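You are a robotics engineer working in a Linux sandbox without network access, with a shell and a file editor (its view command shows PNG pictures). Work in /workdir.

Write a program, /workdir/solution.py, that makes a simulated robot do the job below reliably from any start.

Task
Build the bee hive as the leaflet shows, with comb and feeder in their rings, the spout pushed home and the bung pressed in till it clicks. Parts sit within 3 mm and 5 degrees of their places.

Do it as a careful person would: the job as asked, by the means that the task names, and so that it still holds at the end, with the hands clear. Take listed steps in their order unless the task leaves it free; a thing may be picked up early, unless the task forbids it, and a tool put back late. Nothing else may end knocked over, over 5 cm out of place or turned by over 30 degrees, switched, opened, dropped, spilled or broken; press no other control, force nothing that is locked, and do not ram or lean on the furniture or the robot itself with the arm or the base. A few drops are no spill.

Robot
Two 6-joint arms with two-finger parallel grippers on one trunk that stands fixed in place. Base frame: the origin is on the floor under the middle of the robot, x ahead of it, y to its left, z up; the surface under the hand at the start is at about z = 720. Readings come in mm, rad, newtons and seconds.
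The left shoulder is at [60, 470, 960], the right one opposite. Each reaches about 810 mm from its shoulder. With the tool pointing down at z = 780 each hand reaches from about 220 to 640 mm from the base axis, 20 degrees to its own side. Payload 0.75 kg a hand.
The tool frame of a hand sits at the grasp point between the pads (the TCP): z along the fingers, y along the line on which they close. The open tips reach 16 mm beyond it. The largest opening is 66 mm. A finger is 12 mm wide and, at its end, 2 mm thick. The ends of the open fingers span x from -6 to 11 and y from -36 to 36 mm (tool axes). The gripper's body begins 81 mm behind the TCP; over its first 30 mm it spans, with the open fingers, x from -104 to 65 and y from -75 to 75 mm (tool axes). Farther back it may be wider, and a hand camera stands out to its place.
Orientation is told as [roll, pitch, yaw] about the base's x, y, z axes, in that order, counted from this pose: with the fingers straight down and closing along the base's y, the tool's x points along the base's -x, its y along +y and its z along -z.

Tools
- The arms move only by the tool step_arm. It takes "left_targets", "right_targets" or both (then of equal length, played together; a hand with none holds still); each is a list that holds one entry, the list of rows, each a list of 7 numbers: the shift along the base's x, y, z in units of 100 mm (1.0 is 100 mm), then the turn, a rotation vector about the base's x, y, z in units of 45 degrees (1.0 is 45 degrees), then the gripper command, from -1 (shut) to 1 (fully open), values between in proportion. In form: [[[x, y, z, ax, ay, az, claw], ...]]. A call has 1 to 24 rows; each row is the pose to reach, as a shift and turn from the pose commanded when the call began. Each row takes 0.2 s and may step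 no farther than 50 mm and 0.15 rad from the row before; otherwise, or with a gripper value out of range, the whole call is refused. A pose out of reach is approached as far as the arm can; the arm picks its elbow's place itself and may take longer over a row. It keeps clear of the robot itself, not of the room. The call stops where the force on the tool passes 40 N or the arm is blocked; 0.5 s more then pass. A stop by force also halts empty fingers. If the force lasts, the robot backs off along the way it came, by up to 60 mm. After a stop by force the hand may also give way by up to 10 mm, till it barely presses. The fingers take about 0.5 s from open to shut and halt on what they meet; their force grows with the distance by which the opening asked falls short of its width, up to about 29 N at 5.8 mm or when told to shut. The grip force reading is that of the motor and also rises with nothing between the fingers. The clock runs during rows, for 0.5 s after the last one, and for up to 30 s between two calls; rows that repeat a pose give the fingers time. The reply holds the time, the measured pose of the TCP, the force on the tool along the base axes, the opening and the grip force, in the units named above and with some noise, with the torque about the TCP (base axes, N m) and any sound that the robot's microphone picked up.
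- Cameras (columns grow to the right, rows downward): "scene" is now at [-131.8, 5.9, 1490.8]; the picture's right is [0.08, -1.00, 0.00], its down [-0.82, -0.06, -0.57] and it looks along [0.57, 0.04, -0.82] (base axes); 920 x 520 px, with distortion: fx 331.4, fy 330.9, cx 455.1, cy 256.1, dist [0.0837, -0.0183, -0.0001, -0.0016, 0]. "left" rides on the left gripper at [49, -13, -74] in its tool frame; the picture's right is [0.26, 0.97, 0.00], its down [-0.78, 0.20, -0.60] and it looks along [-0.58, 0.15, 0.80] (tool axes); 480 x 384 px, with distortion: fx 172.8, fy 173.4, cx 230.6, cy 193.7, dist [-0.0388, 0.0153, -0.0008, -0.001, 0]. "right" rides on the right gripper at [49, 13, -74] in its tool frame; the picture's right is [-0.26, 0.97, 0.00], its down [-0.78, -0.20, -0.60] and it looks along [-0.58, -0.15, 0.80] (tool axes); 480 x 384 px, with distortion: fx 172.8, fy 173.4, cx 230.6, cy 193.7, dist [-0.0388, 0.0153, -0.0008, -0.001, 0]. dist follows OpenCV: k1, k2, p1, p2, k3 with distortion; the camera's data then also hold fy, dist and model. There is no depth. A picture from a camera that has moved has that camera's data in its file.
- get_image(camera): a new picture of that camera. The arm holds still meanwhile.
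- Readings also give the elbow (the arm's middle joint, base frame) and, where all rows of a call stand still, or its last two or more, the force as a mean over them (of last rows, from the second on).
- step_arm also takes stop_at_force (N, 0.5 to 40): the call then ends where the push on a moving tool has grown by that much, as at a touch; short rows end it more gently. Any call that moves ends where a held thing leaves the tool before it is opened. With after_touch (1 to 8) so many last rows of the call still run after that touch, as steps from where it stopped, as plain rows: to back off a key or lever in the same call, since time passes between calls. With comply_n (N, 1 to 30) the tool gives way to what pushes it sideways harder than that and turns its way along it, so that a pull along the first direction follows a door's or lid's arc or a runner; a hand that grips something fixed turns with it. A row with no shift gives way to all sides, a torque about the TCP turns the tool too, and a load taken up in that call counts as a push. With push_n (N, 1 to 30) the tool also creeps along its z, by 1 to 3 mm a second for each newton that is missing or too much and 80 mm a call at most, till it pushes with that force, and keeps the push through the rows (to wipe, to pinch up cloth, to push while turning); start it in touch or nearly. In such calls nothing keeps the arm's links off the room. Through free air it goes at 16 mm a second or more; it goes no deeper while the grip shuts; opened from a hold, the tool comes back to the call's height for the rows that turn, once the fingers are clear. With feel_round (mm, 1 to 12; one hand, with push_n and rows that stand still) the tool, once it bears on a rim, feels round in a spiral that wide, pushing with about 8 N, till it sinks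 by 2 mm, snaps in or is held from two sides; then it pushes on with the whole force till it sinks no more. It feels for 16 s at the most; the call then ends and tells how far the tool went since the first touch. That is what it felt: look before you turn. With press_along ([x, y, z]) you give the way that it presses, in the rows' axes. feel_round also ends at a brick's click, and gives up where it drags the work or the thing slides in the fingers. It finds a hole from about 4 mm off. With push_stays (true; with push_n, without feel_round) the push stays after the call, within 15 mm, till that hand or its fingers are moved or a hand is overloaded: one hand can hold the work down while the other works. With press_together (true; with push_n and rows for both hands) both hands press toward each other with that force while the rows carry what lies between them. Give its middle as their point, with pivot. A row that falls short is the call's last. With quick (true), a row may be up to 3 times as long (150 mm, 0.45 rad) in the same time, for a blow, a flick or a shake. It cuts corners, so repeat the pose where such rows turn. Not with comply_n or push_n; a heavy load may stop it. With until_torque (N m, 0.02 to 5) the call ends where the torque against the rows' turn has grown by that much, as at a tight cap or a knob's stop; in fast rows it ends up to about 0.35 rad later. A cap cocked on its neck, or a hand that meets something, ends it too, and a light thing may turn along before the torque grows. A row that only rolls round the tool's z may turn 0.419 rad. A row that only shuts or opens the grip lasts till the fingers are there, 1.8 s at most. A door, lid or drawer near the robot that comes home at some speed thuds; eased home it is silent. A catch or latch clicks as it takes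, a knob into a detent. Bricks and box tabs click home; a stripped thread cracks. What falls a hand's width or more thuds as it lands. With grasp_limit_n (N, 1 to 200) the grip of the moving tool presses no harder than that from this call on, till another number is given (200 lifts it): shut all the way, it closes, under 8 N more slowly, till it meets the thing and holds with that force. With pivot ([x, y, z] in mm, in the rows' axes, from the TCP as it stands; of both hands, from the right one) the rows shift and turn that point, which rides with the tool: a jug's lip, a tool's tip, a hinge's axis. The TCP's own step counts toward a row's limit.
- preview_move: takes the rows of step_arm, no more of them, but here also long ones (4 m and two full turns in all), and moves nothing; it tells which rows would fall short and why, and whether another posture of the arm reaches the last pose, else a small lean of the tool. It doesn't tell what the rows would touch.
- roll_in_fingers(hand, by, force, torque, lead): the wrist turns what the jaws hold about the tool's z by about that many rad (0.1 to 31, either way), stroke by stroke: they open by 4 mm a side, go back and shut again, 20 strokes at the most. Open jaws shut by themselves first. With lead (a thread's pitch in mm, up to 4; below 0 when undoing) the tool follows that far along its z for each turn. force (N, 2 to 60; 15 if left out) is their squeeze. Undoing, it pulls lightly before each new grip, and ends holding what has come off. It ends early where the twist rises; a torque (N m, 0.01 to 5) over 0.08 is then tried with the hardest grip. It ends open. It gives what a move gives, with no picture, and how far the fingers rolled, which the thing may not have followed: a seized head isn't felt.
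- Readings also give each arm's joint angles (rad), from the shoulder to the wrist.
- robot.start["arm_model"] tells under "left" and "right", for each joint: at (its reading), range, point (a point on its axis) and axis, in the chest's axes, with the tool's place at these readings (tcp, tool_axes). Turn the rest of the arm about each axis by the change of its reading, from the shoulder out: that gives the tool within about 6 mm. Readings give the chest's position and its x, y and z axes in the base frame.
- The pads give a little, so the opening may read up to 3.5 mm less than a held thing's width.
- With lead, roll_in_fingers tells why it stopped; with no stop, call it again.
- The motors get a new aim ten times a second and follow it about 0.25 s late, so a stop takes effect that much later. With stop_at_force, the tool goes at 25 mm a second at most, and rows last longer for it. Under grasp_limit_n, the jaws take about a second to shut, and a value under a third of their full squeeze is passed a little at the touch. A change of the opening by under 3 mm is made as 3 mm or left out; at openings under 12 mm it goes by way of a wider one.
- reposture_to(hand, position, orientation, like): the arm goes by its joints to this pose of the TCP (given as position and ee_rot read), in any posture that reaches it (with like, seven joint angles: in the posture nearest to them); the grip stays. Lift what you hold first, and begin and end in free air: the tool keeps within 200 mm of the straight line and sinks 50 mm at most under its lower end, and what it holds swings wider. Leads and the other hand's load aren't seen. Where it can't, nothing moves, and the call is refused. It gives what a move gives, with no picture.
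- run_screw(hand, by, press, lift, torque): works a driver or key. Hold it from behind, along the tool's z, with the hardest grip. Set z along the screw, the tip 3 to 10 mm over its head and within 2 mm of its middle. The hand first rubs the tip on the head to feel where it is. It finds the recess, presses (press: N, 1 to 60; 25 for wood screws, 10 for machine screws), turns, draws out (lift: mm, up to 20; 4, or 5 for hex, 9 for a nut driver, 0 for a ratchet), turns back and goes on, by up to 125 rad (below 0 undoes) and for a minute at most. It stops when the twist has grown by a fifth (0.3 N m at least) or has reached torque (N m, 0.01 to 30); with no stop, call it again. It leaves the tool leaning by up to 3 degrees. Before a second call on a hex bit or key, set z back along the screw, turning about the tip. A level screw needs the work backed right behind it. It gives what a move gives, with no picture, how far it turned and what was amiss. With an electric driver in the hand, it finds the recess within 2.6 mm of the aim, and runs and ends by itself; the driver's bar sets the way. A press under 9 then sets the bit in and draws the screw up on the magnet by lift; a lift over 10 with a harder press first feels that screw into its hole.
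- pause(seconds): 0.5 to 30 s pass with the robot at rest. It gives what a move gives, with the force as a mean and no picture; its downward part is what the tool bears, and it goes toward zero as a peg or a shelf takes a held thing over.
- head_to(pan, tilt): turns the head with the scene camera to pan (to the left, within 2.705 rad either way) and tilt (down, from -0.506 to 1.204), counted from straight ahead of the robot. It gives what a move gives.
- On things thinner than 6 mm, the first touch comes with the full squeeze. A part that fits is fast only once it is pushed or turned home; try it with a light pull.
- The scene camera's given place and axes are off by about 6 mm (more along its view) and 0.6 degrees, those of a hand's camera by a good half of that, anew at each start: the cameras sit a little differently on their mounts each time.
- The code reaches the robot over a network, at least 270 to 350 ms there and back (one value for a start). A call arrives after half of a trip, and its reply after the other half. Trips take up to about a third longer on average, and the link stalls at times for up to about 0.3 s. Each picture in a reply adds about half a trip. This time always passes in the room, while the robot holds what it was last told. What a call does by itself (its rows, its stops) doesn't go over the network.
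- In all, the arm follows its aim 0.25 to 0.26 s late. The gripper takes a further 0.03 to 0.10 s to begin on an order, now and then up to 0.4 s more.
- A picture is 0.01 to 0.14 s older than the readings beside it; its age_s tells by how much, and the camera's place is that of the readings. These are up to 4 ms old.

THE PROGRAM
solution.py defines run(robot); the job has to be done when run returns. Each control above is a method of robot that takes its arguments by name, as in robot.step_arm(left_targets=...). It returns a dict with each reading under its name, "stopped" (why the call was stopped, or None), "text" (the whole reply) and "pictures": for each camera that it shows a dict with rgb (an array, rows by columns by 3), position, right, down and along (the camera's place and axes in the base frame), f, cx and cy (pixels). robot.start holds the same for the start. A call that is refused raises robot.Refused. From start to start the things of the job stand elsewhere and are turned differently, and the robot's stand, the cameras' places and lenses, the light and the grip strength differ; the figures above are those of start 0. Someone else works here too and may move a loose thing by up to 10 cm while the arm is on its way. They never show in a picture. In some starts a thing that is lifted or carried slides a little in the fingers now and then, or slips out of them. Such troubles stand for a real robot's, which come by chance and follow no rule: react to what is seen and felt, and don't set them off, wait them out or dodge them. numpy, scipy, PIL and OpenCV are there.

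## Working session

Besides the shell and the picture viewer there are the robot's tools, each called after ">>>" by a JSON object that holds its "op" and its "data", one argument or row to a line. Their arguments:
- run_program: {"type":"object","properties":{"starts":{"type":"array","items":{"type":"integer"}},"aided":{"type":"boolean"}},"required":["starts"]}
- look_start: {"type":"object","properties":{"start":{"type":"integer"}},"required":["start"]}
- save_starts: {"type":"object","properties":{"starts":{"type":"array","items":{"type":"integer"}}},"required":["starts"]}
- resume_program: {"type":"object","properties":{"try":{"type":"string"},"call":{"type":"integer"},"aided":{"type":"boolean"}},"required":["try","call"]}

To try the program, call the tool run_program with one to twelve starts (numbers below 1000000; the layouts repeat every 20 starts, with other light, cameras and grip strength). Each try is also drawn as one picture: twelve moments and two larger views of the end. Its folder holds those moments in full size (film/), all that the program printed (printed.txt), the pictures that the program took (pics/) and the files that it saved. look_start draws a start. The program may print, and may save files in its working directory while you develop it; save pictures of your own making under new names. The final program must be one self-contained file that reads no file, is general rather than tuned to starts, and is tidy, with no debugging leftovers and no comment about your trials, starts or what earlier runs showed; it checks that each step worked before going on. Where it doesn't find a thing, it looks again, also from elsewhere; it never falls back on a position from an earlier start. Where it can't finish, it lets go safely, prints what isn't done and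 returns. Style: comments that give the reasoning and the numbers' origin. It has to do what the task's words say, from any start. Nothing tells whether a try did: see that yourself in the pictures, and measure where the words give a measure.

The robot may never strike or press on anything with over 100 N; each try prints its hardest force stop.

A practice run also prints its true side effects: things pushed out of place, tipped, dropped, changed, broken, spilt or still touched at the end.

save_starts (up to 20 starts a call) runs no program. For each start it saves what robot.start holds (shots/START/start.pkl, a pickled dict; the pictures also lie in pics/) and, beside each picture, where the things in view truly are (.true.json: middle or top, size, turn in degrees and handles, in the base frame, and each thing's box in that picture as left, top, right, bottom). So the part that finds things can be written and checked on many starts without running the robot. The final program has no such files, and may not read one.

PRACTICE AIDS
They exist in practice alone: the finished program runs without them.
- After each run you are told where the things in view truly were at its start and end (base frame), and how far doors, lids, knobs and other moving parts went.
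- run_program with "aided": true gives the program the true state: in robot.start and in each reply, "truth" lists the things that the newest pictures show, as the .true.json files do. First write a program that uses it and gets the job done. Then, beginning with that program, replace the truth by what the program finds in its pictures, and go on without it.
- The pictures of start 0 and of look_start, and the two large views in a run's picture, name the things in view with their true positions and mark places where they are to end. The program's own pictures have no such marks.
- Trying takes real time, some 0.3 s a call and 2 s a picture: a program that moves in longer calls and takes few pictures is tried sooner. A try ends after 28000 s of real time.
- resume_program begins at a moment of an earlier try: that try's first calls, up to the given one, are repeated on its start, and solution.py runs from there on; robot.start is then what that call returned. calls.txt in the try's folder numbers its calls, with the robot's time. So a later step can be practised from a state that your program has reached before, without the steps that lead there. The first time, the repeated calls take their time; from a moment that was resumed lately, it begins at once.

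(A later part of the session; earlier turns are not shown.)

```bash
cd /workdir; cat runs/026_start{36,38,40,42,53}/notes.txt runs/025_start*/notes.txt | grep "track" | python3 -c "
import sys,re,collections,numpy as np
D=collections.defaultdict(list)
for l in sys.stdin:
    m=re.search(r'track (\w+) (.*) (ok|FAIL) met ([\d.]+) sc ([\d.]+) sh ([\d.]+)',l)
    if m: D[m[1]=='scene',m[2],m[3]].append((float(m[4]),float(m[5]),float(m[6])))
for k in sorted(D):
    a=np.array(D[k]); a=a[a[:,0]>0]
    if len(a): v=a[:,0]+.25*a[:,1]; print(k,len(a),np.percentile(v,[0,2,10,50,90]).round(2),'<.37: %d <.42: %d'%((v<.37).sum(),(v<.42).sum()))
"
```

```text
(False, 'blue frame', 'FAIL') 19 [0.29 0.29 0.3  0.4  0.68] <.37: 6 <.42: 10
(False, 'blue frame', 'ok') 588 [0.37 0.45 0.52 0.68 0.82] <.37: 1 <.42: 6
(False, 'bung', 'FAIL') 52 [0.17 0.22 0.26 0.36 0.51] <.37: 28 <.42: 39
(False, 'bung', 'ok') 145 [0.31 0.38 0.49 0.65 0.84] <.37: 2 <.42: 5
(False, 'comb', 'FAIL') 11 [0.15 0.18 0.32 0.38 0.41] <.37: 4 <.42: 11
(False, 'comb', 'ok') 139 [0.33 0.37 0.43 0.55 0.65] <.37: 3 <.42: 13
(False, 'feeder', 'FAIL') 1 [0.1 0.1 0.1 0.1 0.1] <.37: 1 <.42: 1
(False, 'feeder', 'ok') 131 [0.41 0.48 0.54 0.74 0.91] <.37: 0 <.42: 1
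(False, 'first yellow frame', 'FAIL') 47 [0.13 0.2  0.31 0.38 0.44] <.37: 21 <.42: 36
(False, 'first yellow frame', 'ok') 372 [0.38 0.4  0.43 0.55 0.71] <.37: 0 <.42: 23
(False, 'floor', 'FAIL') 103 [0.2  0.23 0.27 0.36 0.41] <.37: 63 <.42: 93
(False, 'floor', 'ok') 524 [0.37 0.4  0.45 0.62 0.77] <.37: 0 <.42: 26
(False, 'green frame', 'FAIL') 12 [0.22 0.24 0.31 0.38 0.42] <.37: 4 <.42: 10
(False, 'green frame', 'ok') 378 [0.42 0.45 0.53 0.68 0.82] <.37: 0 <.42: 0
(False, 'left', 'ok') 17 [0.86 0.86 0.87 0.94 1.01] <.37: 0 <.42: 0
(False, 'lid', 'FAIL') 20 [0.35 0.36 0.39 0.55 0.73] <.37: 1 <.42: 4
(False, 'lid', 'ok') 231 [0.37 0.44 0.49 0.6  0.71] <.37: 1 <.42: 3
(False, 'right', 'ok') 17 [0.85 0.85 0.86 0.9  0.98] <.37: 0 <.42: 0
(False, 'second yellow frame', 'FAIL') 19 [0.22 0.23 0.26 0.38 0.43] <.37: 9 <.42: 16
(False, 'second yellow frame', 'ok') 351 [0.38 0.42 0.46 0.58 0.73] <.37: 0 <.42: 8
(False, 'spout', 'FAIL') 17 [0.33 0.33 0.34 0.36 0.41] <.37: 9 <.42: 17
(False, 'spout', 'ok') 140 [0.37 0.4  0.5  0.64 0.76] <.37: 0 <.42: 6
(True, 'blue frame', 'ok') 22 [0.66 0.69 0.74 0.84 0.92] <.37: 0 <.42: 0
(True, 'bung', 'FAIL') 1 [0.3 0.3 0.3 0.3 0.3] <.37: 1 <.42: 1
(True, 'bung', 'ok') 17 [0.53 0.53 0.56 0.64 0.72] <.37: 0 <.42: 0
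(True, 'comb', 'ok') 17 [0.44 0.46 0.51 0.58 0.65] <.37: 0 <.42: 0
(True, 'feeder', 'ok') 17 [0.52 0.52 0.55 0.61 0.63] <.37: 0 <.42: 0
(True, 'first board', 'ok') 17 [0.66 0.66 0.68 0.8  0.86] <.37: 0 <.42: 0
(True, 'first yellow frame', 'ok') 17 [0.71 0.71 0.72 0.75 0.78] <.37: 0 <.42: 0
(True, 'floor', 'ok') 18 [0.7  0.7  0.71 0.75 0.8 ] <.37: 0 <.42: 0
(True, 'green frame', 'ok') 18 [0.78 0.78 0.78 0.85 0.9 ] <.37: 0 <.42: 0
(True, 'lid', 'ok') 19 [0.74 0.74 0.77 0.83 0.87] <.37: 0 <.42: 0
(True, 'second board', 'ok') 17 [0.66 0.66 0.67 0.8  0.84] <.37: 0 <.42: 0
(True, 'second yellow frame', 'FAIL') 1 [0.34 0.34 0.34 0.34 0.34] <.37: 1 <.42: 1
(True, 'second yellow frame', 'ok') 17 [0.69 0.69 0.7  0.74 0.77] <.37: 0 <.42: 0
(True, 'spout', 'ok') 18 [0.48 0.48 0.5  0.53 0.59] <.37: 0 <.42: 0
```

```bash
cd /workdir/dev; cat > t.py <<'E'
from ed import *
sub('e_world.py',"""GOOD_SCORE = 0.3        # edges times colour; chance matches stay below 0.25
GOOD_FIT = 0.36         # share of edges met; chance fits on wood grain stay below 0.3
""","""GOOD_FIT = 0.38     # share of edges met plus a quarter of the score; wood grain stays below it
""")
sub('e_world.py',"""        if met < GOOD_FIT + max(0, 4 / len(rows) - 0.06) and sight.match(T, 0)[0] < GOOD_SCORE:
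            return False
""","""        # Few edges and a wide hunt both make a chance fit likelier.
        needed = GOOD_FIT + max(0, 4 / len(rows) - 0.06) + 0.04 * (reach > 12 and not shape.round)
        if met + 0.25 * sight.match(T, 0)[0] < needed:
            return False
""")
sub('e_world.py',"""    def track(self, picture, name, untwin=False):""","""    def score(self, picture, name):
        \"\"\"How well a picture bears out a part's pose. A half-hidden round part fits any corner.\"\"\"
        sight, T = self.sight(picture, name), self.relative(f'{picture.camera} camera', name)[0]
        return sight.match(T, 1)[0] * (sight.edges(T)[1] if sight.shape.round else 1)

    def track(self, picture, name, untwin=False):""")
sub('g_job.py',"""                T = world.relative(f'{picture.camera} camera', name)[0]
                finds.append((world.sight(picture, name).match(T, 1)[0], world.__dict__))
""","""                finds.append((world.score(picture, name), world.__dict__))
""")
sub('g_job.py',"""        finds = [(FOUND, before)]""","""        finds = [(0.75 * FOUND, before)]""")
sub('g_job.py',"""            poses.append(world.pose(SEATS[name][0]) @ SEATS[name][1] @ shift(0, 0, GUIDE[name] / 2))
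""","""            seat = world.pose(SEATS[name][0]) @ SEATS[name][1]
            poses.append(seat @ shift(0, 0, GUIDE[name] / 2))
            if name == 'bung':      # it may also lean in its hole, with its head on the lid
                poses += [seat @ shift(0, 0, 22) @ turn(Z, angle) @ turn(X, 30) @ shift(0, 0, -14)
                          for angle in AROUND[::2]]
""")
sub('g_job.py',"""            if not self.spot(self.picture(side), name, untwin=True):
                return False
""","""            picture = self.picture(side)
            if not self.spot(picture, name, untwin=True):
                return False
""")
sub('g_job.py',"""            agreed = count and change < 8 and D[2, 2] > 0.94 if fallen else change < 40
""","""            agreed, best = change < 40, max(best, world.score(picture, name))
            if fallen:
                agreed = count and change < 8 and D[2, 2] > 0.94 and best > 1.25 * FOUND
""")
sub('g_job.py',"""        world, shape, fallen = self.world, SHAPES[name], name in self.fallen
""","""        world, shape, fallen, best = self.world, SHAPES[name], name in self.fallen, 0
""")
sub('g_job.py',"""        if not self.look_again(side, name) | self.see(side, name):
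""","""        world.slip(name, 1.5)
        if not self.see(side, name) | self.see(watcher, name):
""")
E
python3 t.py; cat > k28.py <<'E'
from lib import *
import cProfile,pstats
R=Run('026_start23'); print([(e['n'],e['step']) for e in R.log if e['kind']=='state'])
E
python3 k28.py; ./n.sh 026_start23 380 | head -70
```

```text
[(6, 0), (33, 1), (47, 2), (61, 2), (77, 3), (102, 4), (129, 5), (135, 5), (200, 6), (226, 7), (255, 8), (282, 9), (311, 10), (350, 11), (369, 11), (386, 11), (390, 11), (394, 11), (398, 11)]
[380]   search right bung [(0.44, [313.0, -75.0, 738.0], 0), (0.44, [313.0, -75.0, 738.0], 0)]
[383]   search right bung [(0.46, [315.0, -73.0, 738.0], 0), (0.45, [314.0, -74.0, 738.0], 0)]
[383]   track right bung FAIL met 0.18 sc 0.03 sh 1.00 chi -1
[383]   miss bung [ 102.5   23.6 -201. ] 179.56
[383] SETBACK no way to bring the bung to its place
[386]   search scene bung [(0.41, [296.0, -76.0, 724.0], 1), (0.41, [296.0, -76.0, 724.0], 1)]
[386] === step 11 ('bung',) t=996 cpu=708
[388]   miss bung [ 102.6   23.3 -200.9] 179.50
[388] SETBACK no way to bring the bung to its place
[390]   search scene bung [(0.41, [296.0, -76.0, 724.0], 1), (0.41, [296.0, -76.0, 724.0], 1)]
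[390] === step 11 ('bung',) t=1037 cpu=1337
[392]   miss bung [ 102.5   23.4 -200.8] 179.48
[392] SETBACK no way to bring the bung to its place
[394]   search scene bung [(0.41, [296.0, -76.0, 724.0], 1), (0.41, [296.0, -76.0, 724.0], 1)]
[394] === step 11 ('bung',) t=1078 cpu=1880
[396]   miss bung [ 102.5   23.2 -201.2] 179.54
[396] SETBACK no way to bring the bung to its place
[398]   search scene bung [(0.41, [296.0, -76.0, 724.0], 1), (0.41, [296.0, -76.0, 724.0], 1)]
[398] === step 11 ('bung',) t=1121 cpu=2335
[400]   miss bung [ 102.5   23.1 -201.2] 179.57
[400] SETBACK no way to bring the bung to its place
```

```bash
cd /workdir/dev; ./n.sh 026_start23 350 386 all | head -70; python3 t2.py 026_start23 360 400 right 'cork bung' 2>&1 | tail -22
```

```text
[350] === step 11 ('bung',) t=846 cpu=103
[352]   track right bung ok met 0.54 sc 0.58 sh 1.00 chi 0 r [-0.4 -0.2 -1.3] [-0.1  0.6 -0. ]
[352]   miss bung [ -34.3 -161.3 -207.2] 0.23
[352] plan bung right 0.76 G [-0.  0. 30.] z [-0.17  0.3  -0.94] goal [413. -30. 939.]
[354]   track right bung ok met 0.50 sc 0.55 sh 1.00 chi 0 r [-0.3  0.6 -1.3] [ 0.1 -0.6  3.6]
[356]   settle right True [-1.1 -0.8 -2.4]
[358]   settle right True [ 0.6  0.6 -0.1]
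[359] grip right (0, 200) 26.00 33.40
[362]   track left lid ok met 0.44 sc 0.41 sh 0.98 chi 0 r [ 0.3 -0.   0.3] [ 0.2 -0.  -0. ]
[362]   track left second yellow frame ok met 0.43 sc 0.19 sh 0.26 chi 8 r [ 0.  -0.9  0.9] [-1.1 -0.9  0.1]
[362]   track left first yellow frame FAIL met 0.27 sc 0.24 sh 0.29 chi -1
[363] SOUND heard: thud
[363] STOPPED stopped in row 8 (right hand): the held thing left the tool; the commanded pose is now the measured one
[363] SETBACK the right arm stopped in row 8 (right hand): the held thing left the tool; the commanded pose is now the measured one
[364]   to_go bung [ -38.4 -160.8   -4.3]
[365] grip right (14.0,) 13.90 0.00
[369] === step 11 ('bung',) t=893 cpu=107
[371]   search right bung [(0.28, [482.0, -148.0, 738.0], 0), (0.27, [417.0, -146.0, 738.0], 0)]
[371]   track right bung FAIL met 0.35 sc 0.26 sh 0.43 chi -1
[371]   track right bung FAIL met 0.32 sc 0.22 sh 0.29 chi -1
[371]   track right bung FAIL met 0.33 sc 0.30 sh 0.57 chi -1
[371]   track right bung FAIL met 0.31 sc 0.33 sh 0.58 chi -1
[371]   track right bung FAIL met 0.12 sc 0.07 sh 1.00 chi -1
[375]   search left bung [(0.34, [481.0, -142.0, 738.0], 0), (0.29, [459.0, -139.0, 724.0], 1)]
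[375]   track left bung ok met 0.39 sc 0.33 sh 0.42 chi 0 r [ 0.1  1.6 -0.4] [ 4.5 -0.9 -0. ]
[375]   track left bung FAIL met 0.26 sc 0.32 sh 0.55 chi -1
[375]   track left bung FAIL met 0.22 sc 0.35 sh 0.57 chi -1
[375]   track left bung FAIL met 0.18 sc 0.24 sh 0.68 chi -1
[375]   track left bung FAIL met 0.18 sc 0.12 sh 1.00 chi -1
[380]   search right bung [(0.44, [313.0, -75.0, 738.0], 0), (0.44, [313.0, -75.0, 738.0], 0)]
[380]   track right bung ok met 0.44 sc 0.52 sh 1.00 chi 3 r [-3.6  1.5 -5.3] [ 5.4 -3.5  1.3]
[380]   track right bung ok met 0.44 sc 0.52 sh 1.00 chi 3 r [-3.6  1.2 -5. ] [ 5.3 -3.4 -0.7]
[380]   track right bung ok met 0.21 sc 0.35 sh 1.00 chi 0 r [ 2.  -0.2  0.9] [ 0.5 -0.9  0. ]
[380]   track right bung ok met 0.22 sc 0.40 sh 1.00 chi 0 r [ 2.3 -0.4  0.9] [ 0.7 -0.9  0. ]
[380]   track right bung FAIL met 0.00 sc 0.00 sh 0.00 chi -1
[383]   search right bung [(0.46, [315.0, -73.0, 738.0], 0), (0.45, [314.0, -74.0, 738.0], 0)]
[383]   track right bung ok met 0.53 sc 0.49 sh 1.00 chi 2 r [ 0.7 -0.9 -1.2] [-4.9 -4.3  0. ]
[383]   track right bung ok met 0.53 sc 0.49 sh 1.00 chi 2 r [ 0.7 -0.3 -1.8] [-4.9 -4.3  0. ]
[383]   track right bung ok met 0.30 sc 0.46 sh 1.00 chi 0 r [1.3 0.2 0.2] [-0.4 -1.5  0. ]
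[383]   track right bung ok met 0.27 sc 0.45 sh 1.00 chi 0 r [1.2 0.1 0.2] [-0.5 -1.5  0. ]
[383]   track right bung FAIL met 0.18 sc 0.03 sh 1.00 chi -1
[383]   miss bung [ 102.5   23.6 -201. ] 179.56
[383] SETBACK no way to bring the bung to its place
[386] === step 11 ('bung',) t=996 cpu=708
365 step  floor [408. -29.] y-143 t0 | cork bung [116.4 -30.1 734. ] y-120 t93 | [369.2, -194.7, 961.9] 13.9 [-0.7, -1.0, -0.1] 
366 step  floor [408. -29.] y-143 t0 | cork bung [116.4 -30.1 734. ] y-120 t93 | [368.0, -195.3, 999.5] 13.9 [0.1, 0.6, -1.9] 
367 step  floor [408. -29.] y-143 t0 | cork bung [116.4 -30.1 734. ] y-120 t93 | [368.1, -195.2, 1000.9] 13.9 [0.0, 0.4, -1.4] 
368 step  floor [408. -29.] y-143 t0 | cork bung [116.4 -30.1 734. ] y-120 t93 | [271.1, -468.0, 1079.7] 13.9 [1.2, -0.2, 2.0] 
370 step  floor [408. -29.] y-143 t0 | cork bung [116.4 -30.1 734. ] y-120 t93 | [363.2, -211.6, 801.0] 65.7 [0.0, 0.1, 2.3] 
372 step  floor [408. -29.] y-143 t0 | cork bung [116.4 -30.1 734. ] y-120 t93 | [272.4, -469.0, 1083.0] 65.7 [0.2, 0.5, -1.3] 
373 step  floor [408. -29.] y-143 t0 | cork bung [116.4 -30.1 734. ] y-120 t93 | [271.9, -468.9, 1084.0] 65.7 [0.1, 0.1, -0.9] 
374 step  floor [408. -29.] y-143 t0 | cork bung [116.4 -30.1 734. ] y-120 t93 | [272.0, -469.0, 1084.2] 65.7 [0.3, -0.5, -0.6] 
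376 step  floor [408. -29.] y-143 t0 | cork bung [116.4 -30.1 734. ] y-120 t93 | [272.4, -469.3, 1085.0] 65.7 [-0.4, 1.0, 0.9] 
377 step  floor [408. -29.] y-143 t0 | cork bung [116.4 -30.1 734. ] y-120 t93 | [272.4, -469.3, 1085.0] 65.7 [0.1, 0.5, 0.6] 
379 step  floor [408. -29.] y-143 t0 | cork bung [116.4 -30.1 734. ] y-120 t93 | [270.9, -105.5, 822.5] 65.7 [-1.5, -0.4, 0.8] 
381 step  floor [408. -29.] y-143 t0 | cork bung [116.4 -30.1 734. ] y-120 t93 | [266.9, -94.4, 851.9] 65.7 [0.1, -3.5, 0.9] 
382 step  floor [408. -29.] y-143 t0 | cork bung [116.4 -30.1 734. ] y-120 t93 | [266.6, -91.7, 823.2] 65.7 [0.5, 0.0, 0.9] 
384 step  floor [408. -29.] y-143 t0 | cork bung [116.4 -30.1 734. ] y-120 t93 | [285.0, -461.3, 1072.4] 65.7 [2.4, 0.6, 0.6] 
385 step  floor [408. -29.] y-143 t0 | cork bung [116.4 -30.1 734. ] y-120 t93 | [271.3, -467.5, 1080.1] 65.7 [1.0, -0.3, 0.3] 
387 step  floor [408. -29.] y-143 t0 | cork bung [116.4 -30.1 734. ] y-120 t93 | [300.8, -127.8, 820.6] 65.7 [-0.4, 0.7, 1.9] 
389 step  floor [408. -29.] y-143 t0 | cork bung [116.4 -30.1 734. ] y-120 t93 | [273.7, -467.4, 1079.9] 65.7 [-0.4, 0.4, -0.9] 
391 step  floor [408. -29.] y-143 t0 | cork bung [116.4 -30.1 734. ] y-120 t93 | [271.8, -101.9, 825.9] 65.7 [0.2, -0.2, 1.9] 
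393 step  floor [408. -29.] y-143 t0 | cork bung [116.4 -30.1 734. ] y-120 t93 | [272.4, -469.9, 1080.6] 65.7 [0.5, 0.0, -1.7] 
395 step  floor [408. -29.] y-143 t0 | cork bung [116.4 -30.1 734. ] y-120 t93 | [279.2, -112.6, 823.3] 65.7 [0.0, 0.5, 2.0] 
397 step  floor [408. -29.] y-143 t0 | cork bung [116.4 -30.1 734. ] y-120 t93 | [272.2, -471.5, 1080.3] 65.7 [0.4, 0.4, -2.3] 
399 step  floor [408. -29.] y-143 t0 | cork bung [116.4 -30.1 734. ] y-120 t93 | [253.7, -96.8, 867.6] 65.7 [-0.1, -2.9, 0.5] 
```

```bash
cd /workdir/dev; python3 rp.py 026_start23 380:bung 383:bung 388:bung; python3 - <<'E'
import cv2
im=cv2.imread('/workdir/dev/v.png'); print(im.shape); cv2.imwrite('/workdir/dev/v.png',cv2.resize(im,None,fx=.55,fy=.55,interpolation=cv2.INTER_AREA))
E
```

```text
(1920, 1440, 3)
```

```bash
cd /workdir/dev; cat > k28.py <<'E'
from lib import *
j=job_at('026_start23',11,2); w=j.world; name='bung'
print(w.pose(name), w.area(), j.site()[:3,3])
ways=grasps(name); print(len(ways[0]))
t=time.time(); p=j.plan(name,ways); print(p and (p.cost,p.side),time.time()-t)
here=w.pose(name)
for side in SIDES:
    ob=j.obstacles(side,[name,*SIDES]); itself=Solids([(here,SHAPES[name].solids)])
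    for G in ways[0]:
        T=here@G
        if from_above(T):
            take=[inverse(side,T@shift(0,0,-b)) for b in (0,25,55)]; c=max(map(strain,take))
            print(side,T[:3,2].round(2),T[:3,1].round(2),'Gz',G[:3,2].round(2),'%.2f'%c, c<np.inf and ('%.1f %.1f'%(j.clearance(side,take,ob,47.6),j.clearance(side,take[:1],itself,47.6))))
E
python3 k28.py | head -120
```

```text
[[ -0.05  -0.19  -0.98 315.81]
 [ -0.01   0.98  -0.18 -73.63]
 [  1.     0.    -0.06 734.66]
 [  0.     0.     0.     1.  ]] (array([ 287.44, -560.63]), array([707.44, 519.37])) [412.44 -20.63 720.  ]
270
None 0.059806108474731445
left [ 0.67  0.13 -0.73] [-0.19  0.98  0.  ] Gz [-0.77  0.   -0.64] inf False
left [ 0.72 -0.13 -0.68] [-0.16  0.93 -0.34] Gz [-0.72 -0.26 -0.64] 0.39 -44.1 9.9
left [ 0.62  0.39 -0.68] [ 0.19 -0.92 -0.34] Gz [-0.72  0.26 -0.64] inf False
left [ 0.67  0.13 -0.73] [ 0.19 -0.98 -0.  ] Gz [-0.77  0.   -0.64] inf False
left [ 0.72 -0.13 -0.68] [ 0.16 -0.93  0.34] Gz [-0.72 -0.26 -0.64] 0.19 -83.6 9.9
left [ 0.62  0.39 -0.68] [-0.19  0.92  0.34] Gz [-0.72  0.26 -0.64] inf False
left [-0.59 -0.11 -0.8 ] [-0.19  0.98  0.  ] Gz [-0.77  0.    0.64] inf False
left [-0.72 -0.13 -0.68] [-0.19  0.98  0.  ] Gz [-0.64  0.    0.77] inf False
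left [-0.54 -0.37 -0.75] [-0.16  0.93 -0.34] Gz [-0.72 -0.26  0.64] inf False
left [-0.68 -0.35 -0.65] [-0.16  0.93 -0.34] Gz [-0.6  -0.22  0.77] inf False
left [-0.76  0.08 -0.64] [ 0.19 -0.92 -0.34] Gz [-0.6   0.22  0.77] inf False
left [-0.64  0.15 -0.75] [ 0.19 -0.92 -0.34] Gz [-0.72  0.26  0.64] inf False
left [-0.72 -0.13 -0.68] [ 0.19 -0.98 -0.  ] Gz [-0.64  0.    0.77] inf False
left [-0.59 -0.11 -0.8 ] [ 0.19 -0.98 -0.  ] Gz [-0.77  0.    0.64] inf False
left [-0.68 -0.35 -0.65] [ 0.16 -0.93  0.34] Gz [-0.6  -0.22  0.77] inf False
left [-0.54 -0.37 -0.75] [ 0.16 -0.93  0.34] Gz [-0.72 -0.26  0.64] inf False
left [-0.64  0.15 -0.75] [-0.19  0.92  0.34] Gz [-0.72  0.26  0.64] inf False
left [-0.76  0.08 -0.64] [-0.19  0.92  0.34] Gz [-0.6   0.22  0.77] inf False
right [ 0.67  0.13 -0.73] [-0.19  0.98  0.  ] Gz [-0.77  0.   -0.64] 0.54 -30.5 9.9
right [ 0.72 -0.13 -0.68] [-0.16  0.93 -0.34] Gz [-0.72 -0.26 -0.64] 0.32 -44.1 9.9
right [ 0.62  0.39 -0.68] [ 0.19 -0.92 -0.34] Gz [-0.72  0.26 -0.64] 0.70 -77.1 9.9
right [ 0.67  0.13 -0.73] [ 0.19 -0.98 -0.  ] Gz [-0.77  0.   -0.64] 0.34 -78.5 9.9
right [ 0.72 -0.13 -0.68] [ 0.16 -0.93  0.34] Gz [-0.72 -0.26 -0.64] 0.24 -83.6 9.9
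right [ 0.62  0.39 -0.68] [-0.19  0.92  0.34] Gz [-0.72  0.26 -0.64] inf False
right [-0.59 -0.11 -0.8 ] [-0.19  0.98  0.  ] Gz [-0.77  0.    0.64] 0.99 -46.8 9.9
right [-0.72 -0.13 -0.68] [-0.19  0.98  0.  ] Gz [-0.64  0.    0.77] inf False
right [-0.54 -0.37 -0.75] [-0.16  0.93 -0.34] Gz [-0.72 -0.26  0.64] inf False
right [-0.68 -0.35 -0.65] [-0.16  0.93 -0.34] Gz [-0.6  -0.22  0.77] inf False
right [-0.76  0.08 -0.64] [ 0.19 -0.92 -0.34] Gz [-0.6   0.22  0.77] inf False
right [-0.64  0.15 -0.75] [ 0.19 -0.92 -0.34] Gz [-0.72  0.26  0.64] 1.03 -34.6 9.9
right [-0.72 -0.13 -0.68] [ 0.19 -0.98 -0.  ] Gz [-0.64  0.    0.77] inf False
right [-0.59 -0.11 -0.8 ] [ 0.19 -0.98 -0.  ] Gz [-0.77  0.    0.64] 0.86 -49.2 9.9
right [-0.68 -0.35 -0.65] [ 0.16 -0.93  0.34] Gz [-0.6  -0.22  0.77] inf False
right [-0.54 -0.37 -0.75] [ 0.16 -0.93  0.34] Gz [-0.72 -0.26  0.64] inf False
right [-0.64  0.15 -0.75] [-0.19  0.92  0.34] Gz [-0.72  0.26  0.64] 0.05 -33.6 9.9
right [-0.76  0.08 -0.64] [-0.19  0.92  0.34] Gz [-0.6   0.22  0.77] inf False
```

```bash
cd /workdir/dev; cat > t.py <<'E'
from ed import *
span('g_job.py',"        ways = [grasp((0, 0, z), azimuth, lean) for azimuth in AROUND for lean in LEANS]\n","    # By a wall;","""        # Lying, it has its x up. The spout is held by its rear half, leaving the shank free.
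        ways = [grasp((name == 'spout', 0, z), azimuth, sign * lean) for azimuth, sign in ((0, 1), (180, -1))
                for lean in (range(40, 81, 10) if name == 'spout' else range(60, 121, 15))]
        ways += [grasp((0, 0, z), azimuth, lean) for azimuth in AROUND for lean in LEANS if name != 'spout']
        return ways + [grasp((0, 0, upturned), azimuth, lean)
                       for azimuth in AROUND for lean in (-140, -130, 130, 140)], width
""")
sub('g_job.py',"""            if all(norm(F[:3, 3] - other[:3, 3]) > 60 for other in chosen):
                chosen.append(F)
                yield [F @ turn(Z, angle) @ rest @ turn(Z, roll)
                       for angle in AROUND[::2] for roll in (AROUND if lying(rest) else [0])]
""","""            if len(chosen) < 14 and all(norm(F[:3, 3] - other[:3, 3]) > 60 for other in chosen):
                chosen.append(F)
                yield [F @ turn(Z, angle) @ rest for angle in (AROUND[::2] if lying(rest) or not shape.round else [0])]
""")
sub('g_job.py',"""        plans = filter(None, (self.plan(name, grasps(name), goals, 25 * Z) for goals in places if goals))
""","""        places = ([goal for T in poses for goal in alike(name, T)] for poses in places if poses)
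        plans = filter(None, (self.plan(name, grasps(name), goals, 25 * Z) for goals in places))
""")
sub('g_job.py',"""            stopovers += [handy(self.free_places(name))] if world.pose(name)[2, 2] > -0.7 else []
            stopovers += [self.free_places(name, rest=rest) for rest in range(len(shape.rests))[:2]]
            if not any(self.relocate(name, places) for places in stopovers):
""","""            for rest in range(len(shape.rests))[:2]:
                stopovers += [handy(self.free_places(name, rest=rest)), self.free_places(name, rest=rest)]
            if not self.plan(name, ways) or not any(self.relocate(name, places) for places in stopovers):
""")
sub('g_job.py',"""        goals = [source] if source[2, 3] < TABLE_Z + FLOOR_H else []
        for goal in itertools.chain(goals, *itertools.islice(self.free_places(name), 8), [source]):
            with contextlib.suppress(NoWay):
""","""        goals = [goal for poses in self.free_places(name) for T in poses for goal in alike(name, T)]
        for goal in [source] + goals if source[2, 3] < TABLE_Z + FLOOR_H else goals + [source]:
            with contextlib.suppress(NoWay):
""")
sub('g_job.py',"return 2 * screen.hide(skin, (forward(side, q) @ mount)[:3, 3]).mean()","return 6 * screen.hide(skin, (forward(side, q) @ mount)[:3, 3]).mean() ** 2")
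sub('g_job.py',"""                    options.append((cost + max(map(strain, give)), side, index, take, give, goal))
""","""                    total = cost + max(map(strain, give)) + self.distaste(side, [take[0], give[0]])
                    options.append((total, side, index, take, give, goal))
""")
sub('f_rig.py',"""                    options.append((strain(q) + cost(q, azimuth) + 0.4 * (i + k), q, eye))
""","""                    options.append((strain(q) + cost(q, azimuth) + 0.4 * (i + k) + self.distaste(side, [q]), q, eye))
""")
sub('f_rig.py',"""        self.aim, self.trim, self.mount, self.clicked = {}, {}, {}, False
""","""        self.aim, self.trim, self.mount, self.clicked = {}, {}, {}, False
        self.shunned = []       # the arms' postures at the setbacks of the present step
""")
sub('f_rig.py',"""    # -- clearance
""","""    def distaste(self, side, path):
        \"\"\"A cost for postures in which a setback came, so that the next attempt differs.\"\"\"
        return sum(q is not None and np.abs(q - postures[side]).max() < 0.4
                   for postures in self.shunned for q in path)

    # -- clearance
""")
sub('g_job.py',"""        for _ in range(ATTEMPTS):
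            try:
                self.free_hands()""","""        self.shunned = []
        for _ in range(ATTEMPTS):
            try:
                self.free_hands()""")
sub('g_job.py',"""                self.inspected.clear()
        return False
""","""                self.inspected.clear()
                self.shunned.append({side: self.world.joints(side) for side in SIDES})
                for side in SIDES:      # a false fit may have misled the estimate
                    self.world.loosen(f'{side} offset', np.diag(0.1 * OFFSET) ** 2)
        return False
""")
sub('dev/lib.py',"j.world=w; return j","j.world=w; j.shunned=[]; return j")
E
python3 t.py; cat > k28.py <<'E'
from lib import *
j=job_at('026_start23',11,2); w=j.world; name='bung'
def reloc(name,places):
    t=time.time(); places=([goal for T in poses for goal in alike(name, T)] for poses in places if poses)
    plans = filter(None, (j.plan(name, grasps(name), goals, 25 * Z) for goals in places)); plan = min(itertools.islice(plans, 5), key=first, default=None)
    print('relocate',plan and (plan.cost,plan.side,(w.pose(name)@plan.grasp)[:3,2],plan.goal[:3,3],plan.goal[:3,2]),'%.1f s'%(time.time()-t))
    if plan: w.put(name,None,plan.goal,spread(1,1)); w.stand(name)
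    return bool(plan)
j.relocate=reloc; j.make_sure_of=lambda n:None
goal=j.seat(name)@shift(0,0,4); t=time.time()
p=j.make_handy(name,alike(name,goal),30*goal[:3,2]); print(p.cost,p.side,(p.goal@p.grasp)[:3,2],time.time()-t)
E
python3 k28.py
```

```text
Traceback (most recent call last):
  File "/workdir/dev/k28.py", line 11, in <module>
    p=j.make_handy(name,alike(name,goal),30*goal[:3,2]); print(p.cost,p.side,(p.goal@p.grasp)[:3,2],time.time()-t)
  File "/workdir/dev/built.py", line 1866, in make_handy
    raise Setback(f'no way to bring the {name} to its place')
built.Setback: no way to bring the bung to its place
```

```bash
cd /workdir/dev; cat > k29.py <<'E'
from lib import *
j=job_at('026_start23',11,2); w=j.world; name='bung'; ways=grasps(name)
here=w.pose(name); print(w.pose('floor'))
for side in SIDES:
    ob=j.obstacles(side,[name,*SIDES]); itself=Solids([(here,SHAPES[name].solids)])
    for G in ways[0][:10]:
        T=here@G
        if from_above(T):
            take=[inverse(side,T@shift(0,0,-b)) for b in (0,25,55)]; c=max(map(strain,take))
            pts,ex=hand_points(47.6); d=ob.distance(apply(T,pts))-ex
            print(side,T[:3,2].round(2),T[:3,0].round(2),'%.2f'%c, take[0], '%.1f'%d.min(), pts[d.argmin()], apply(T,pts[d.argmin()]))
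E
python3 k29.py
```

```text
[[ -0.79   0.61   0.   412.79]
 [ -0.61  -0.79  -0.   -30.5 ]
 [  0.    -0.     1.   719.97]
 [  0.     0.     0.     1.  ]]
left [ 0.54  0.1  -0.84] [-0.82 -0.15 -0.55] inf [ 1.35  1.2   0.73 -0.61  1.26  1.75] -16.6 [  45.     45.   -128.57] [178.45 -53.95 824.94]
left [ 0.31  0.06 -0.95] [-0.93 -0.18 -0.31] inf [ 1.27  1.17  0.7  -0.33  1.25  1.56] -13.6 [-104.    40.  -137.5] [342.71 -28.23 905.17]
left [ 0.05  0.01 -1.  ] [-0.98 -0.18 -0.06] inf [ 1.18  1.21  0.58 -0.06  1.34  1.38] -12.6 [-104.  -40. -125.] [399.96 -98.77 872.09]
left [-0.2  -0.04 -0.98] [-0.96 -0.18  0.21] inf None -13.2 [ -63.  -40. -150.] [397.52 -99.24 874.49]
left [-0.44 -0.08 -0.89] [-0.88 -0.17  0.45] inf None -13.8 [ -22.     13.33 -100.  ] [362.11 -51.52 818.59]
left [ 0.54  0.1  -0.84] [0.82 0.15 0.55] inf [ 1.36  1.2   0.73 -0.61  1.26 -1.39] -60.5 [-104.   -40.  -112.5] [134.52 -67.21 775.92]
left [ 0.31  0.06 -0.95] [0.93 0.18 0.31] inf [ 1.28  1.17  0.71 -0.33  1.25 -1.57] -38.2 [-104.    -26.67 -100.  ] [156.81 -76.63 802.81]
left [ 0.05  0.01 -1.  ] [0.98 0.18 0.06] inf [ 1.19  1.21  0.6  -0.06  1.33 -1.75] -9.6 [-104.    0. -100.] [183.92 -98.73 835.42]
left [-0.2  -0.04 -0.98] [ 0.96  0.18 -0.21] inf None -12.2 [  45.    -32.14 -100.  ] [350.96 -34.51 830.63]
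left [-0.44 -0.08 -0.89] [ 0.88  0.17 -0.45] inf None -13.9 [  45.     32.14 -200.  ] [429.85 -85.2  900.04]
right [ 0.54  0.1  -0.84] [-0.82 -0.15 -0.55] 0.40 [ 1.24  0.65  1.92 -1.13  0.55  2.04] -16.6 [  45.     45.   -128.57] [178.45 -53.95 824.94]
right [ 0.31  0.06 -0.95] [-0.93 -0.18 -0.31] 0.16 [ 1.14  0.64  1.81 -0.5   0.56  1.37] -13.6 [-104.    40.  -137.5] [342.71 -28.23 905.17]
right [ 0.05  0.01 -1.  ] [-0.98 -0.18 -0.06] 0.03 [ 1.05  0.69  1.66 -0.06  0.75  0.9 ] -12.6 [-104.  -40. -125.] [399.96 -98.77 872.09]
right [-0.2  -0.04 -0.98] [-0.96 -0.18  0.21] 0.02 [0.96 0.8  1.46 0.17 1.04 0.68] -13.2 [ -63.  -40. -150.] [397.52 -99.24 874.49]
right [-0.44 -0.08 -0.89] [-0.88 -0.17  0.45] 0.03 [0.89 0.95 1.23 0.31 1.35 0.58] -13.8 [ -22.     13.33 -100.  ] [362.11 -51.52 818.59]
right [ 0.54  0.1  -0.84] [0.82 0.15 0.55] 0.29 [ 1.26  0.66  1.93 -1.14  0.55 -1.07] -60.5 [-104.   -40.  -112.5] [134.52 -67.21 775.92]
right [ 0.31  0.06 -0.95] [0.93 0.18 0.31] 0.21 [ 1.15  0.64  1.82 -0.51  0.55 -1.75] -38.2 [-104.    -26.67 -100.  ] [156.81 -76.63 802.81]
right [ 0.05  0.01 -1.  ] [0.98 0.18 0.06] 0.20 [ 1.06  0.69  1.68 -0.06  0.74 -2.23] -9.6 [-104.    0. -100.] [183.92 -98.73 835.42]
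right [-0.2  -0.04 -0.98] [ 0.96  0.18 -0.21] 0.25 [ 0.97  0.78  1.48  0.17  1.03 -2.46] -12.2 [  45.    -32.14 -100.  ] [350.96 -34.51 830.63]
right [-0.44 -0.08 -0.89] [ 0.88  0.17 -0.45] 0.28 [ 0.9   0.93  1.25  0.31  1.34 -2.56] -13.9 [  45.     32.14 -200.  ] [429.85 -85.2  900.04]
```

```bash
cd /workdir; ls runs/026_start23 runs/026_start23/film
```

```text
runs/026_start23:
calls.txt
film
film.png
log.pkl
notes.txt
pics
printed.txt
solution.py

runs/026_start23/film:
00_0s.png
01_68s.png
02_119s.png
03_178s.png
04_264s.png
05_368s.png
06_554s.png
07_621s.png
08_751s.png
09_893s.png
10_997s.png
11_1162s.png
```

View /workdir/runs/026_start23/film.png

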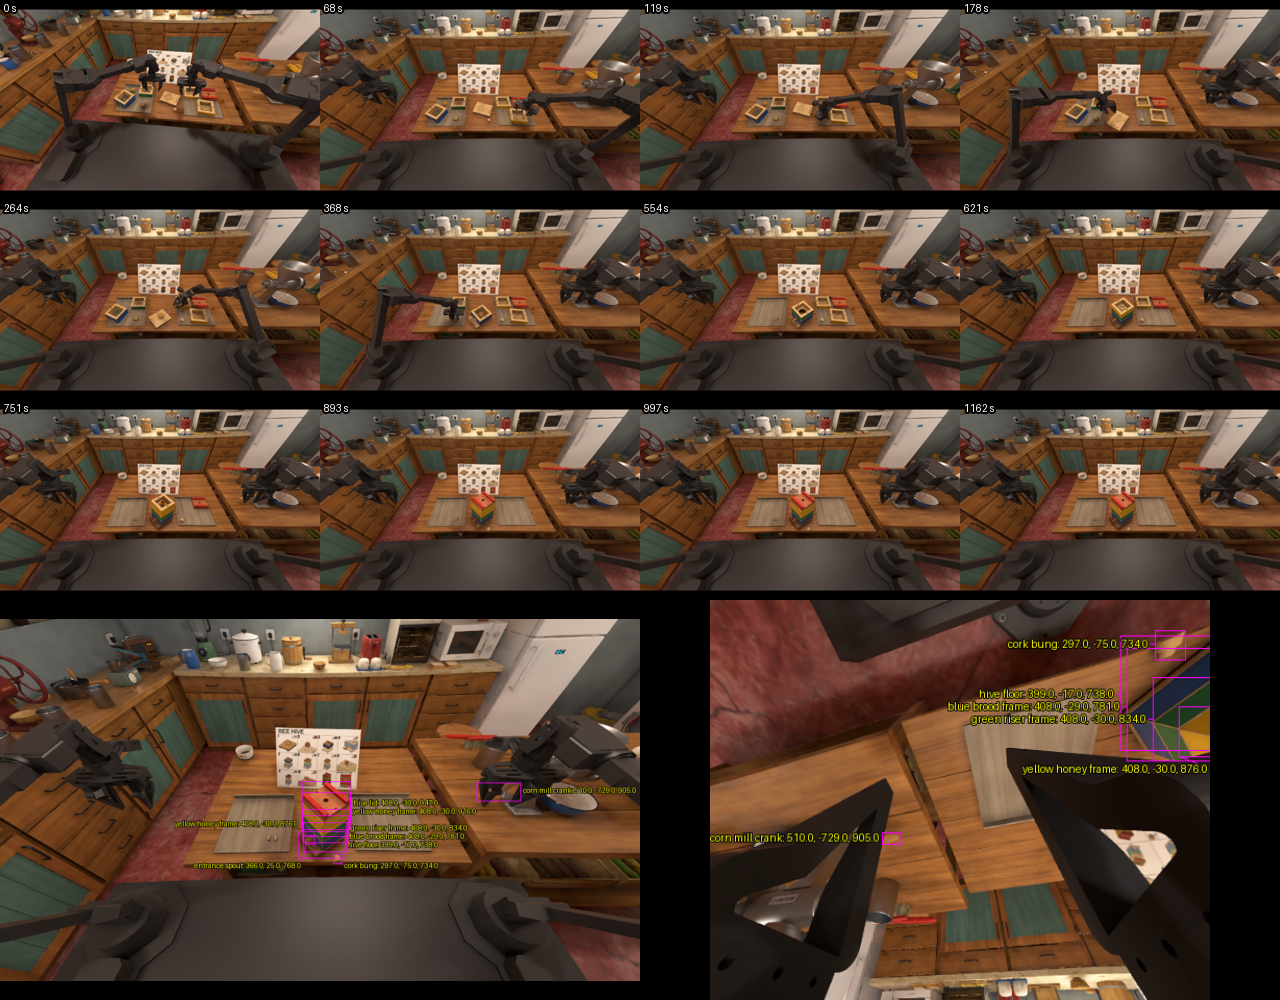

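```bash
cd /workdir/dev; cat > k29.py <<'E'
from lib import *
R=Run('026_start23'); tiles=[]
ns=[n for n in R.pics if n>=377][:1]+[380,383,388,392,400]
for n in ns:
    p=R.pic(n); es=[e for e in R.tracks if e['n']<=n]; w=R.world(es[-1]); C=w.pose(p.camera+' camera') if es[-1]['n']==n else p.told
    im=p.rgb[:,:,::-1].astype(np.uint8).copy()
    for (x,z),col in (((190,840),(0,0,255)),((160,840),(0,255,0)),((140,890),(255,0,0)),((175,800),(0,255,255))):
        pts=apply(inv(C),grid([x],range(-400,401,20),[z])); uv=p.pixels(pts)
        for u in uv[p.within(uv)]: cv2.circle(im,tuple(u.round().astype(int)),1,col,-1)
    if p.camera=='scene': im=im[136:,220:700]
    tiles.append(cv2.convertScaleAbs(im,alpha=1.5)); print(n,p.camera,C[:3,3],C[:3,2])
cv2.imwrite('v.png',np.vstack([np.hstack(tiles[:3]),np.hstack(tiles[3:6])]))
E
python3 k29.py
```

```text
378 scene [-115.39   -1.53 1496.51] [ 0.7   0.   -0.71]
380 right [211.93 -77.33 885.7 ] [ 0.7  -0.25 -0.67]
383 right [ 279.62 -115.99  904.5 ] [-0.22  0.35 -0.91]
388 right [ 258.96 -152.61  889.24] [ 0.57  0.27 -0.78]
392 right [212.41 -74.33 888.85] [ 0.7  -0.25 -0.67]
400 right [ 202.42 -129.54  926.54] [ 0.59  0.5  -0.63]
```

View /workdir/dev/v.png

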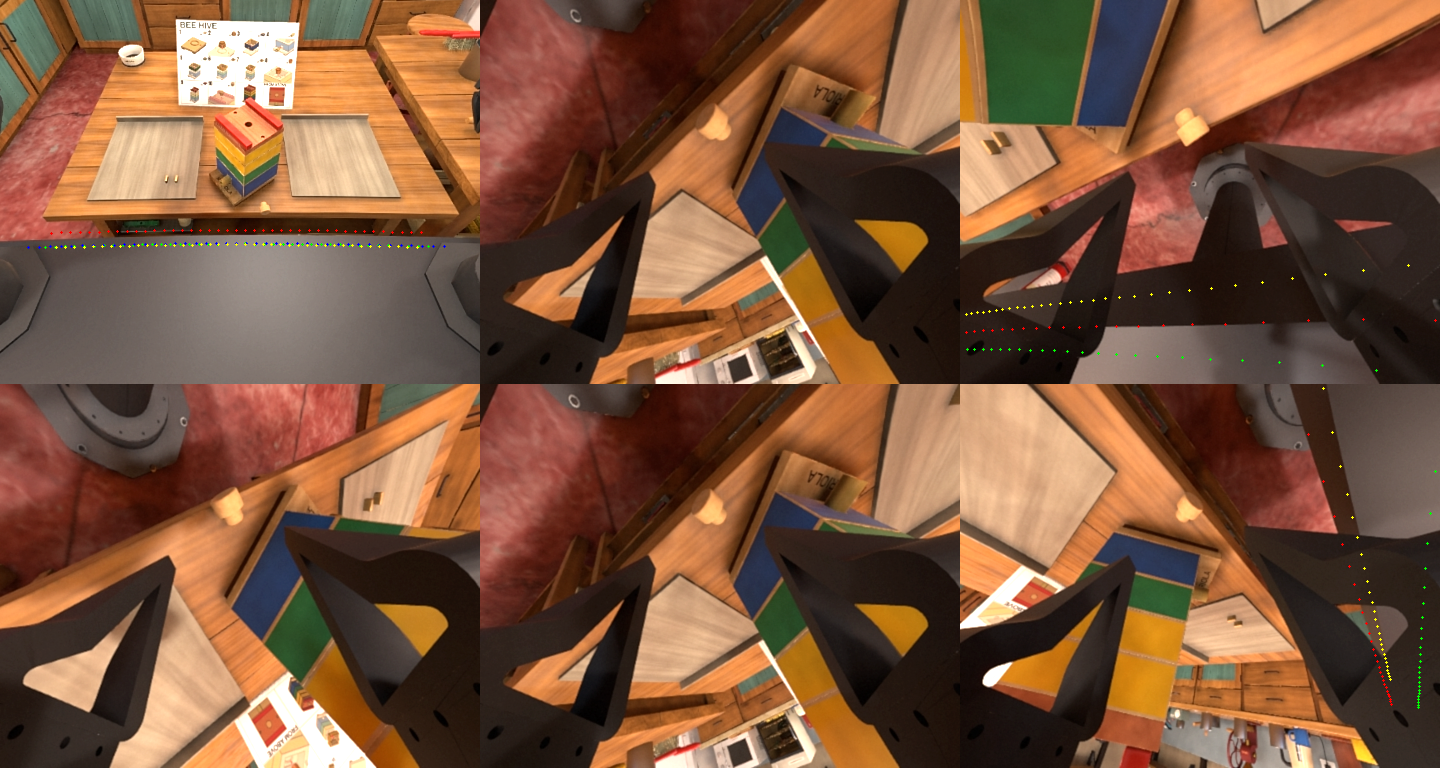

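```bash
cd /workdir/dev; cat > t.py <<'E'
from ed import *
span('g_job.py',"def grasps(name):","def from_above(T):",'''def grasps(name):
    """The ways to hold a part, in its own frame."""
    if name == 'lid':       # by a batten, the tips 2.5 mm over the plate
        return [grasp((0, y, LID_H + 10.5), azimuth, lean)
                for y in (-49.3, 49.3) for azimuth in (0, 180) for lean in LEANS]
    if name == 'floor':     # across its ring, only to drag it
        return [tiptoe((0, 0, FLOOR_H), azimuth, lean) for azimuth in AROUND for lean in LEANS[1:-1]]
    if not SHAPES[name].round:
        # By a wall; a peg fits between the pads. Leaning far, the hand moves off the next wall.
        z = SHAPES[name].edges[:, 2].max() - PEG_H - 17
        return [turn(Z, wall) @ shift(0, -PEG_X, z) @ turn(Z, azimuth)
                @ grasp((-0.5 * (lean - np.clip(lean, -30, 30)), 0, 0), 0, lean)
                for wall in (0, 90, 180, 270) for azimuth in (0, 180) for lean in LEANS]
    # The pads' heights keep the tips off the rings and the lid, or off the ground when it is upturned.
    z, upturned = {'comb': (17.5, 12), 'feeder': (19, 12), 'bung': (21.5, 15), 'spout': (37, 27)}[name]
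    ways = [grasp((0, 0, upturned), azimuth, lean) for azimuth in AROUND for lean in (-140, -130, 130, 140)]
    if name == 'spout':     # from behind by its rear half, leaving the shank free
        return ways + [grasp((1, 0, z), azimuth, sign * lean)
                       for azimuth, sign in ((0, 1), (180, -1)) for lean in range(40, 81, 10)]
    # Lying, it has its x up. Then it can also be held end to end, where room is short.
    ways += [shift(0, 0, SHAPES[name].centre[2] if azimuth % 180 else z) @ turn(Y, 90) @ grasp(0 * Z, azimuth, lean)
             for azimuth in (0, 90, 180, 270) for lean in LEANS[1:-1]]
    return ways + [grasp((0, 0, z), azimuth, lean) for azimuth in AROUND for lean in LEANS]


def width_of(name, G):
    """What the pads span in a grasp."""
    if abs(G[2, 1]) > 0.7:
        return 2 * SHAPES[name].centre[2]
    return {'lid': 18, 'floor': 62, 'comb': 48, 'feeder': 33, 'bung': 27.6, 'spout': 22}.get(name, HALF - INNER)


''')
span('g_job.py',"    def plan(self, name","    def access(",'''    def plan(self, name, ways, goals=(), before=0 * Z, ignore=(), here=None, sides=SIDES, width=None):
        """The hand and grasp that serve best where the part is, at one of the goals and before it, or None.

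        The fingers need room to open 20 mm beyond the width, or 12 at the goal. A width of 0 keeps them shut.
        """
        here, options = self.world.pose(name) if here is None else here, []
        for side, (index, G) in itertools.product(sides, enumerate(ways)):
            if not from_above(here @ G):
                continue
            take = [inverse(side, here @ G @ shift(0, 0, -back)) for back in (0, 25, 55)]
            cost = max(map(strain, take)) + 1.5 * (1 + (here @ G)[2, 2]) + abs(G[2, 1])
            for goal in goals or [here]:
                if cost < np.inf and from_above(goal @ G):
                    give = [inverse(side, T @ G) for T in (goal, shift(*before) @ goal)]
                    total = cost + max(map(strain, give)) + self.distaste(side, [take[0], give[0]])
                    options.append((total, side, index, take, give, goal))
        obstacles = {side: self.obstacles(side, [name, *ignore, *sides]) for side in sides}
        itself, good, room_here = Solids([(here, SHAPES[name].solids)]), [], {}
        for cost, side, index, take, give, goal in sorted(options, key=first):
            if cost == np.inf or (good and cost > min(good, key=first).cost):
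                break
            span = width_of(name, ways[index]) if width is None else width
            opening = min(span + 20, FULL_OPENING) if span else 0
            if (side, index) not in room_here:
                room_here[side, index] = min(self.clearance(side, take, obstacles[side], opening),
                                             self.clearance(side, take[:1], itself, opening) + 4)
            room = room_here[side, index]
            if room > 2.5:
                room = min(room, self.clearance(side, give, obstacles[side], min(span + 12, opening)))
            if room > 2.5:
                good.append(Plan(cost + 0.1 * max(0, 9 - room), side, ways[index], goal))
        return min(good, key=first, default=None)

''')
sub('g_job.py',"world, width = self.world, grasps(name)[1]\n        T = self.reach","world, width = self.world, width_of(name, G)\n        T = self.reach")
sub('g_job.py',"self.grip(side, min(grasps(name)[1] + 12, FULL_OPENING))","self.grip(side, min(self.world.opening[side] + 13.5, FULL_OPENING))")
sub('g_job.py',"grasps('floor')[0])","grasps('floor'))")
sub('g_job.py',"self.shut(side, 'floor', grasps('floor')[1])","self.shut(side, 'floor', width_of('floor', G))")
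sub('g_job.py',"""        world, worker, width = self.world, other_side(side), grasps(name)[1]
        more = [group for T in tools for group in arm_solids(worker, inverse(worker, T), width + 12)]""","""        world, worker = self.world, other_side(side)
        more = [group for T in tools for group in arm_solids(worker, inverse(worker, T), world.opening[worker] + 13.5)]""")
sub('g_job.py',"self.plan('blue frame', (choices, 0), sides=[helper])","self.plan('blue frame', choices, sides=[helper], width=0)")
sub('g_job.py',"self.access('lid', (choices, 0), ignore=['bung'])","self.access('lid', choices, ignore=['bung'], width=0)")
sub('g_job.py',"self.access('blue frame', (choices, width), ignore=['spout'])","self.access('blue frame', choices, ignore=['spout'], width=width)")
sub('g_job.py',"""for lean in LEANS], 10
        self.make_room('spout', ways)
        side, G = self.access('spout', ways)""","""for lean in LEANS]
        self.make_room('spout', ways, 10)
        side, G = self.access('spout', ways, width=10)""")
sub('g_job.py',"def make_room(self, name, ways):","def make_room(self, name, ways, width=None):")
sub('g_job.py',"if not self.plan(name, ways) and self.plan(name, ways, ignore=others):","if not self.plan(name, ways, width=width) and self.plan(name, ways, ignore=others, width=width):")
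sub('f_rig.py',"box(-500, 190, -1500, 1500, 0, 840), ","box(-500, 185, -1500, 1500, 0, 833), ")
sub('dev/mock.py',"grasps(name)[1]","width_of(name,G)")
sub('dev/mock.py',"World.track=lambda *a:True;","World.track=lambda *a:True; World.score=lambda *a:1;")
E
python3 t.py; python3 k28.py; grep -n "grasps(" ../src/g_job.py
```

```text
relocate None 14.4 s
relocate None 1.0 s
relocate (np.float64(2.409227743041116), 'right', array([-0.08,  0.64, -0.76]), array([ 480.06, -193.72,  741.9 ]), array([ 0.5 , -0.87,  0.  ])) 9.5 s
1.1539101938481753 right [ 0.75  0.15 -0.65] 25.34057354927063
43:def grasps(name):
426:        plans = filter(None, (self.plan(name, grasps(name), goals, 25 * Z) for goals in places))
448:        world, shape, ways = self.world, SHAPES[name], grasps(name)
507:        starts = [(side, G) for side, G in itertools.product(SIDES, grasps('floor'))
```

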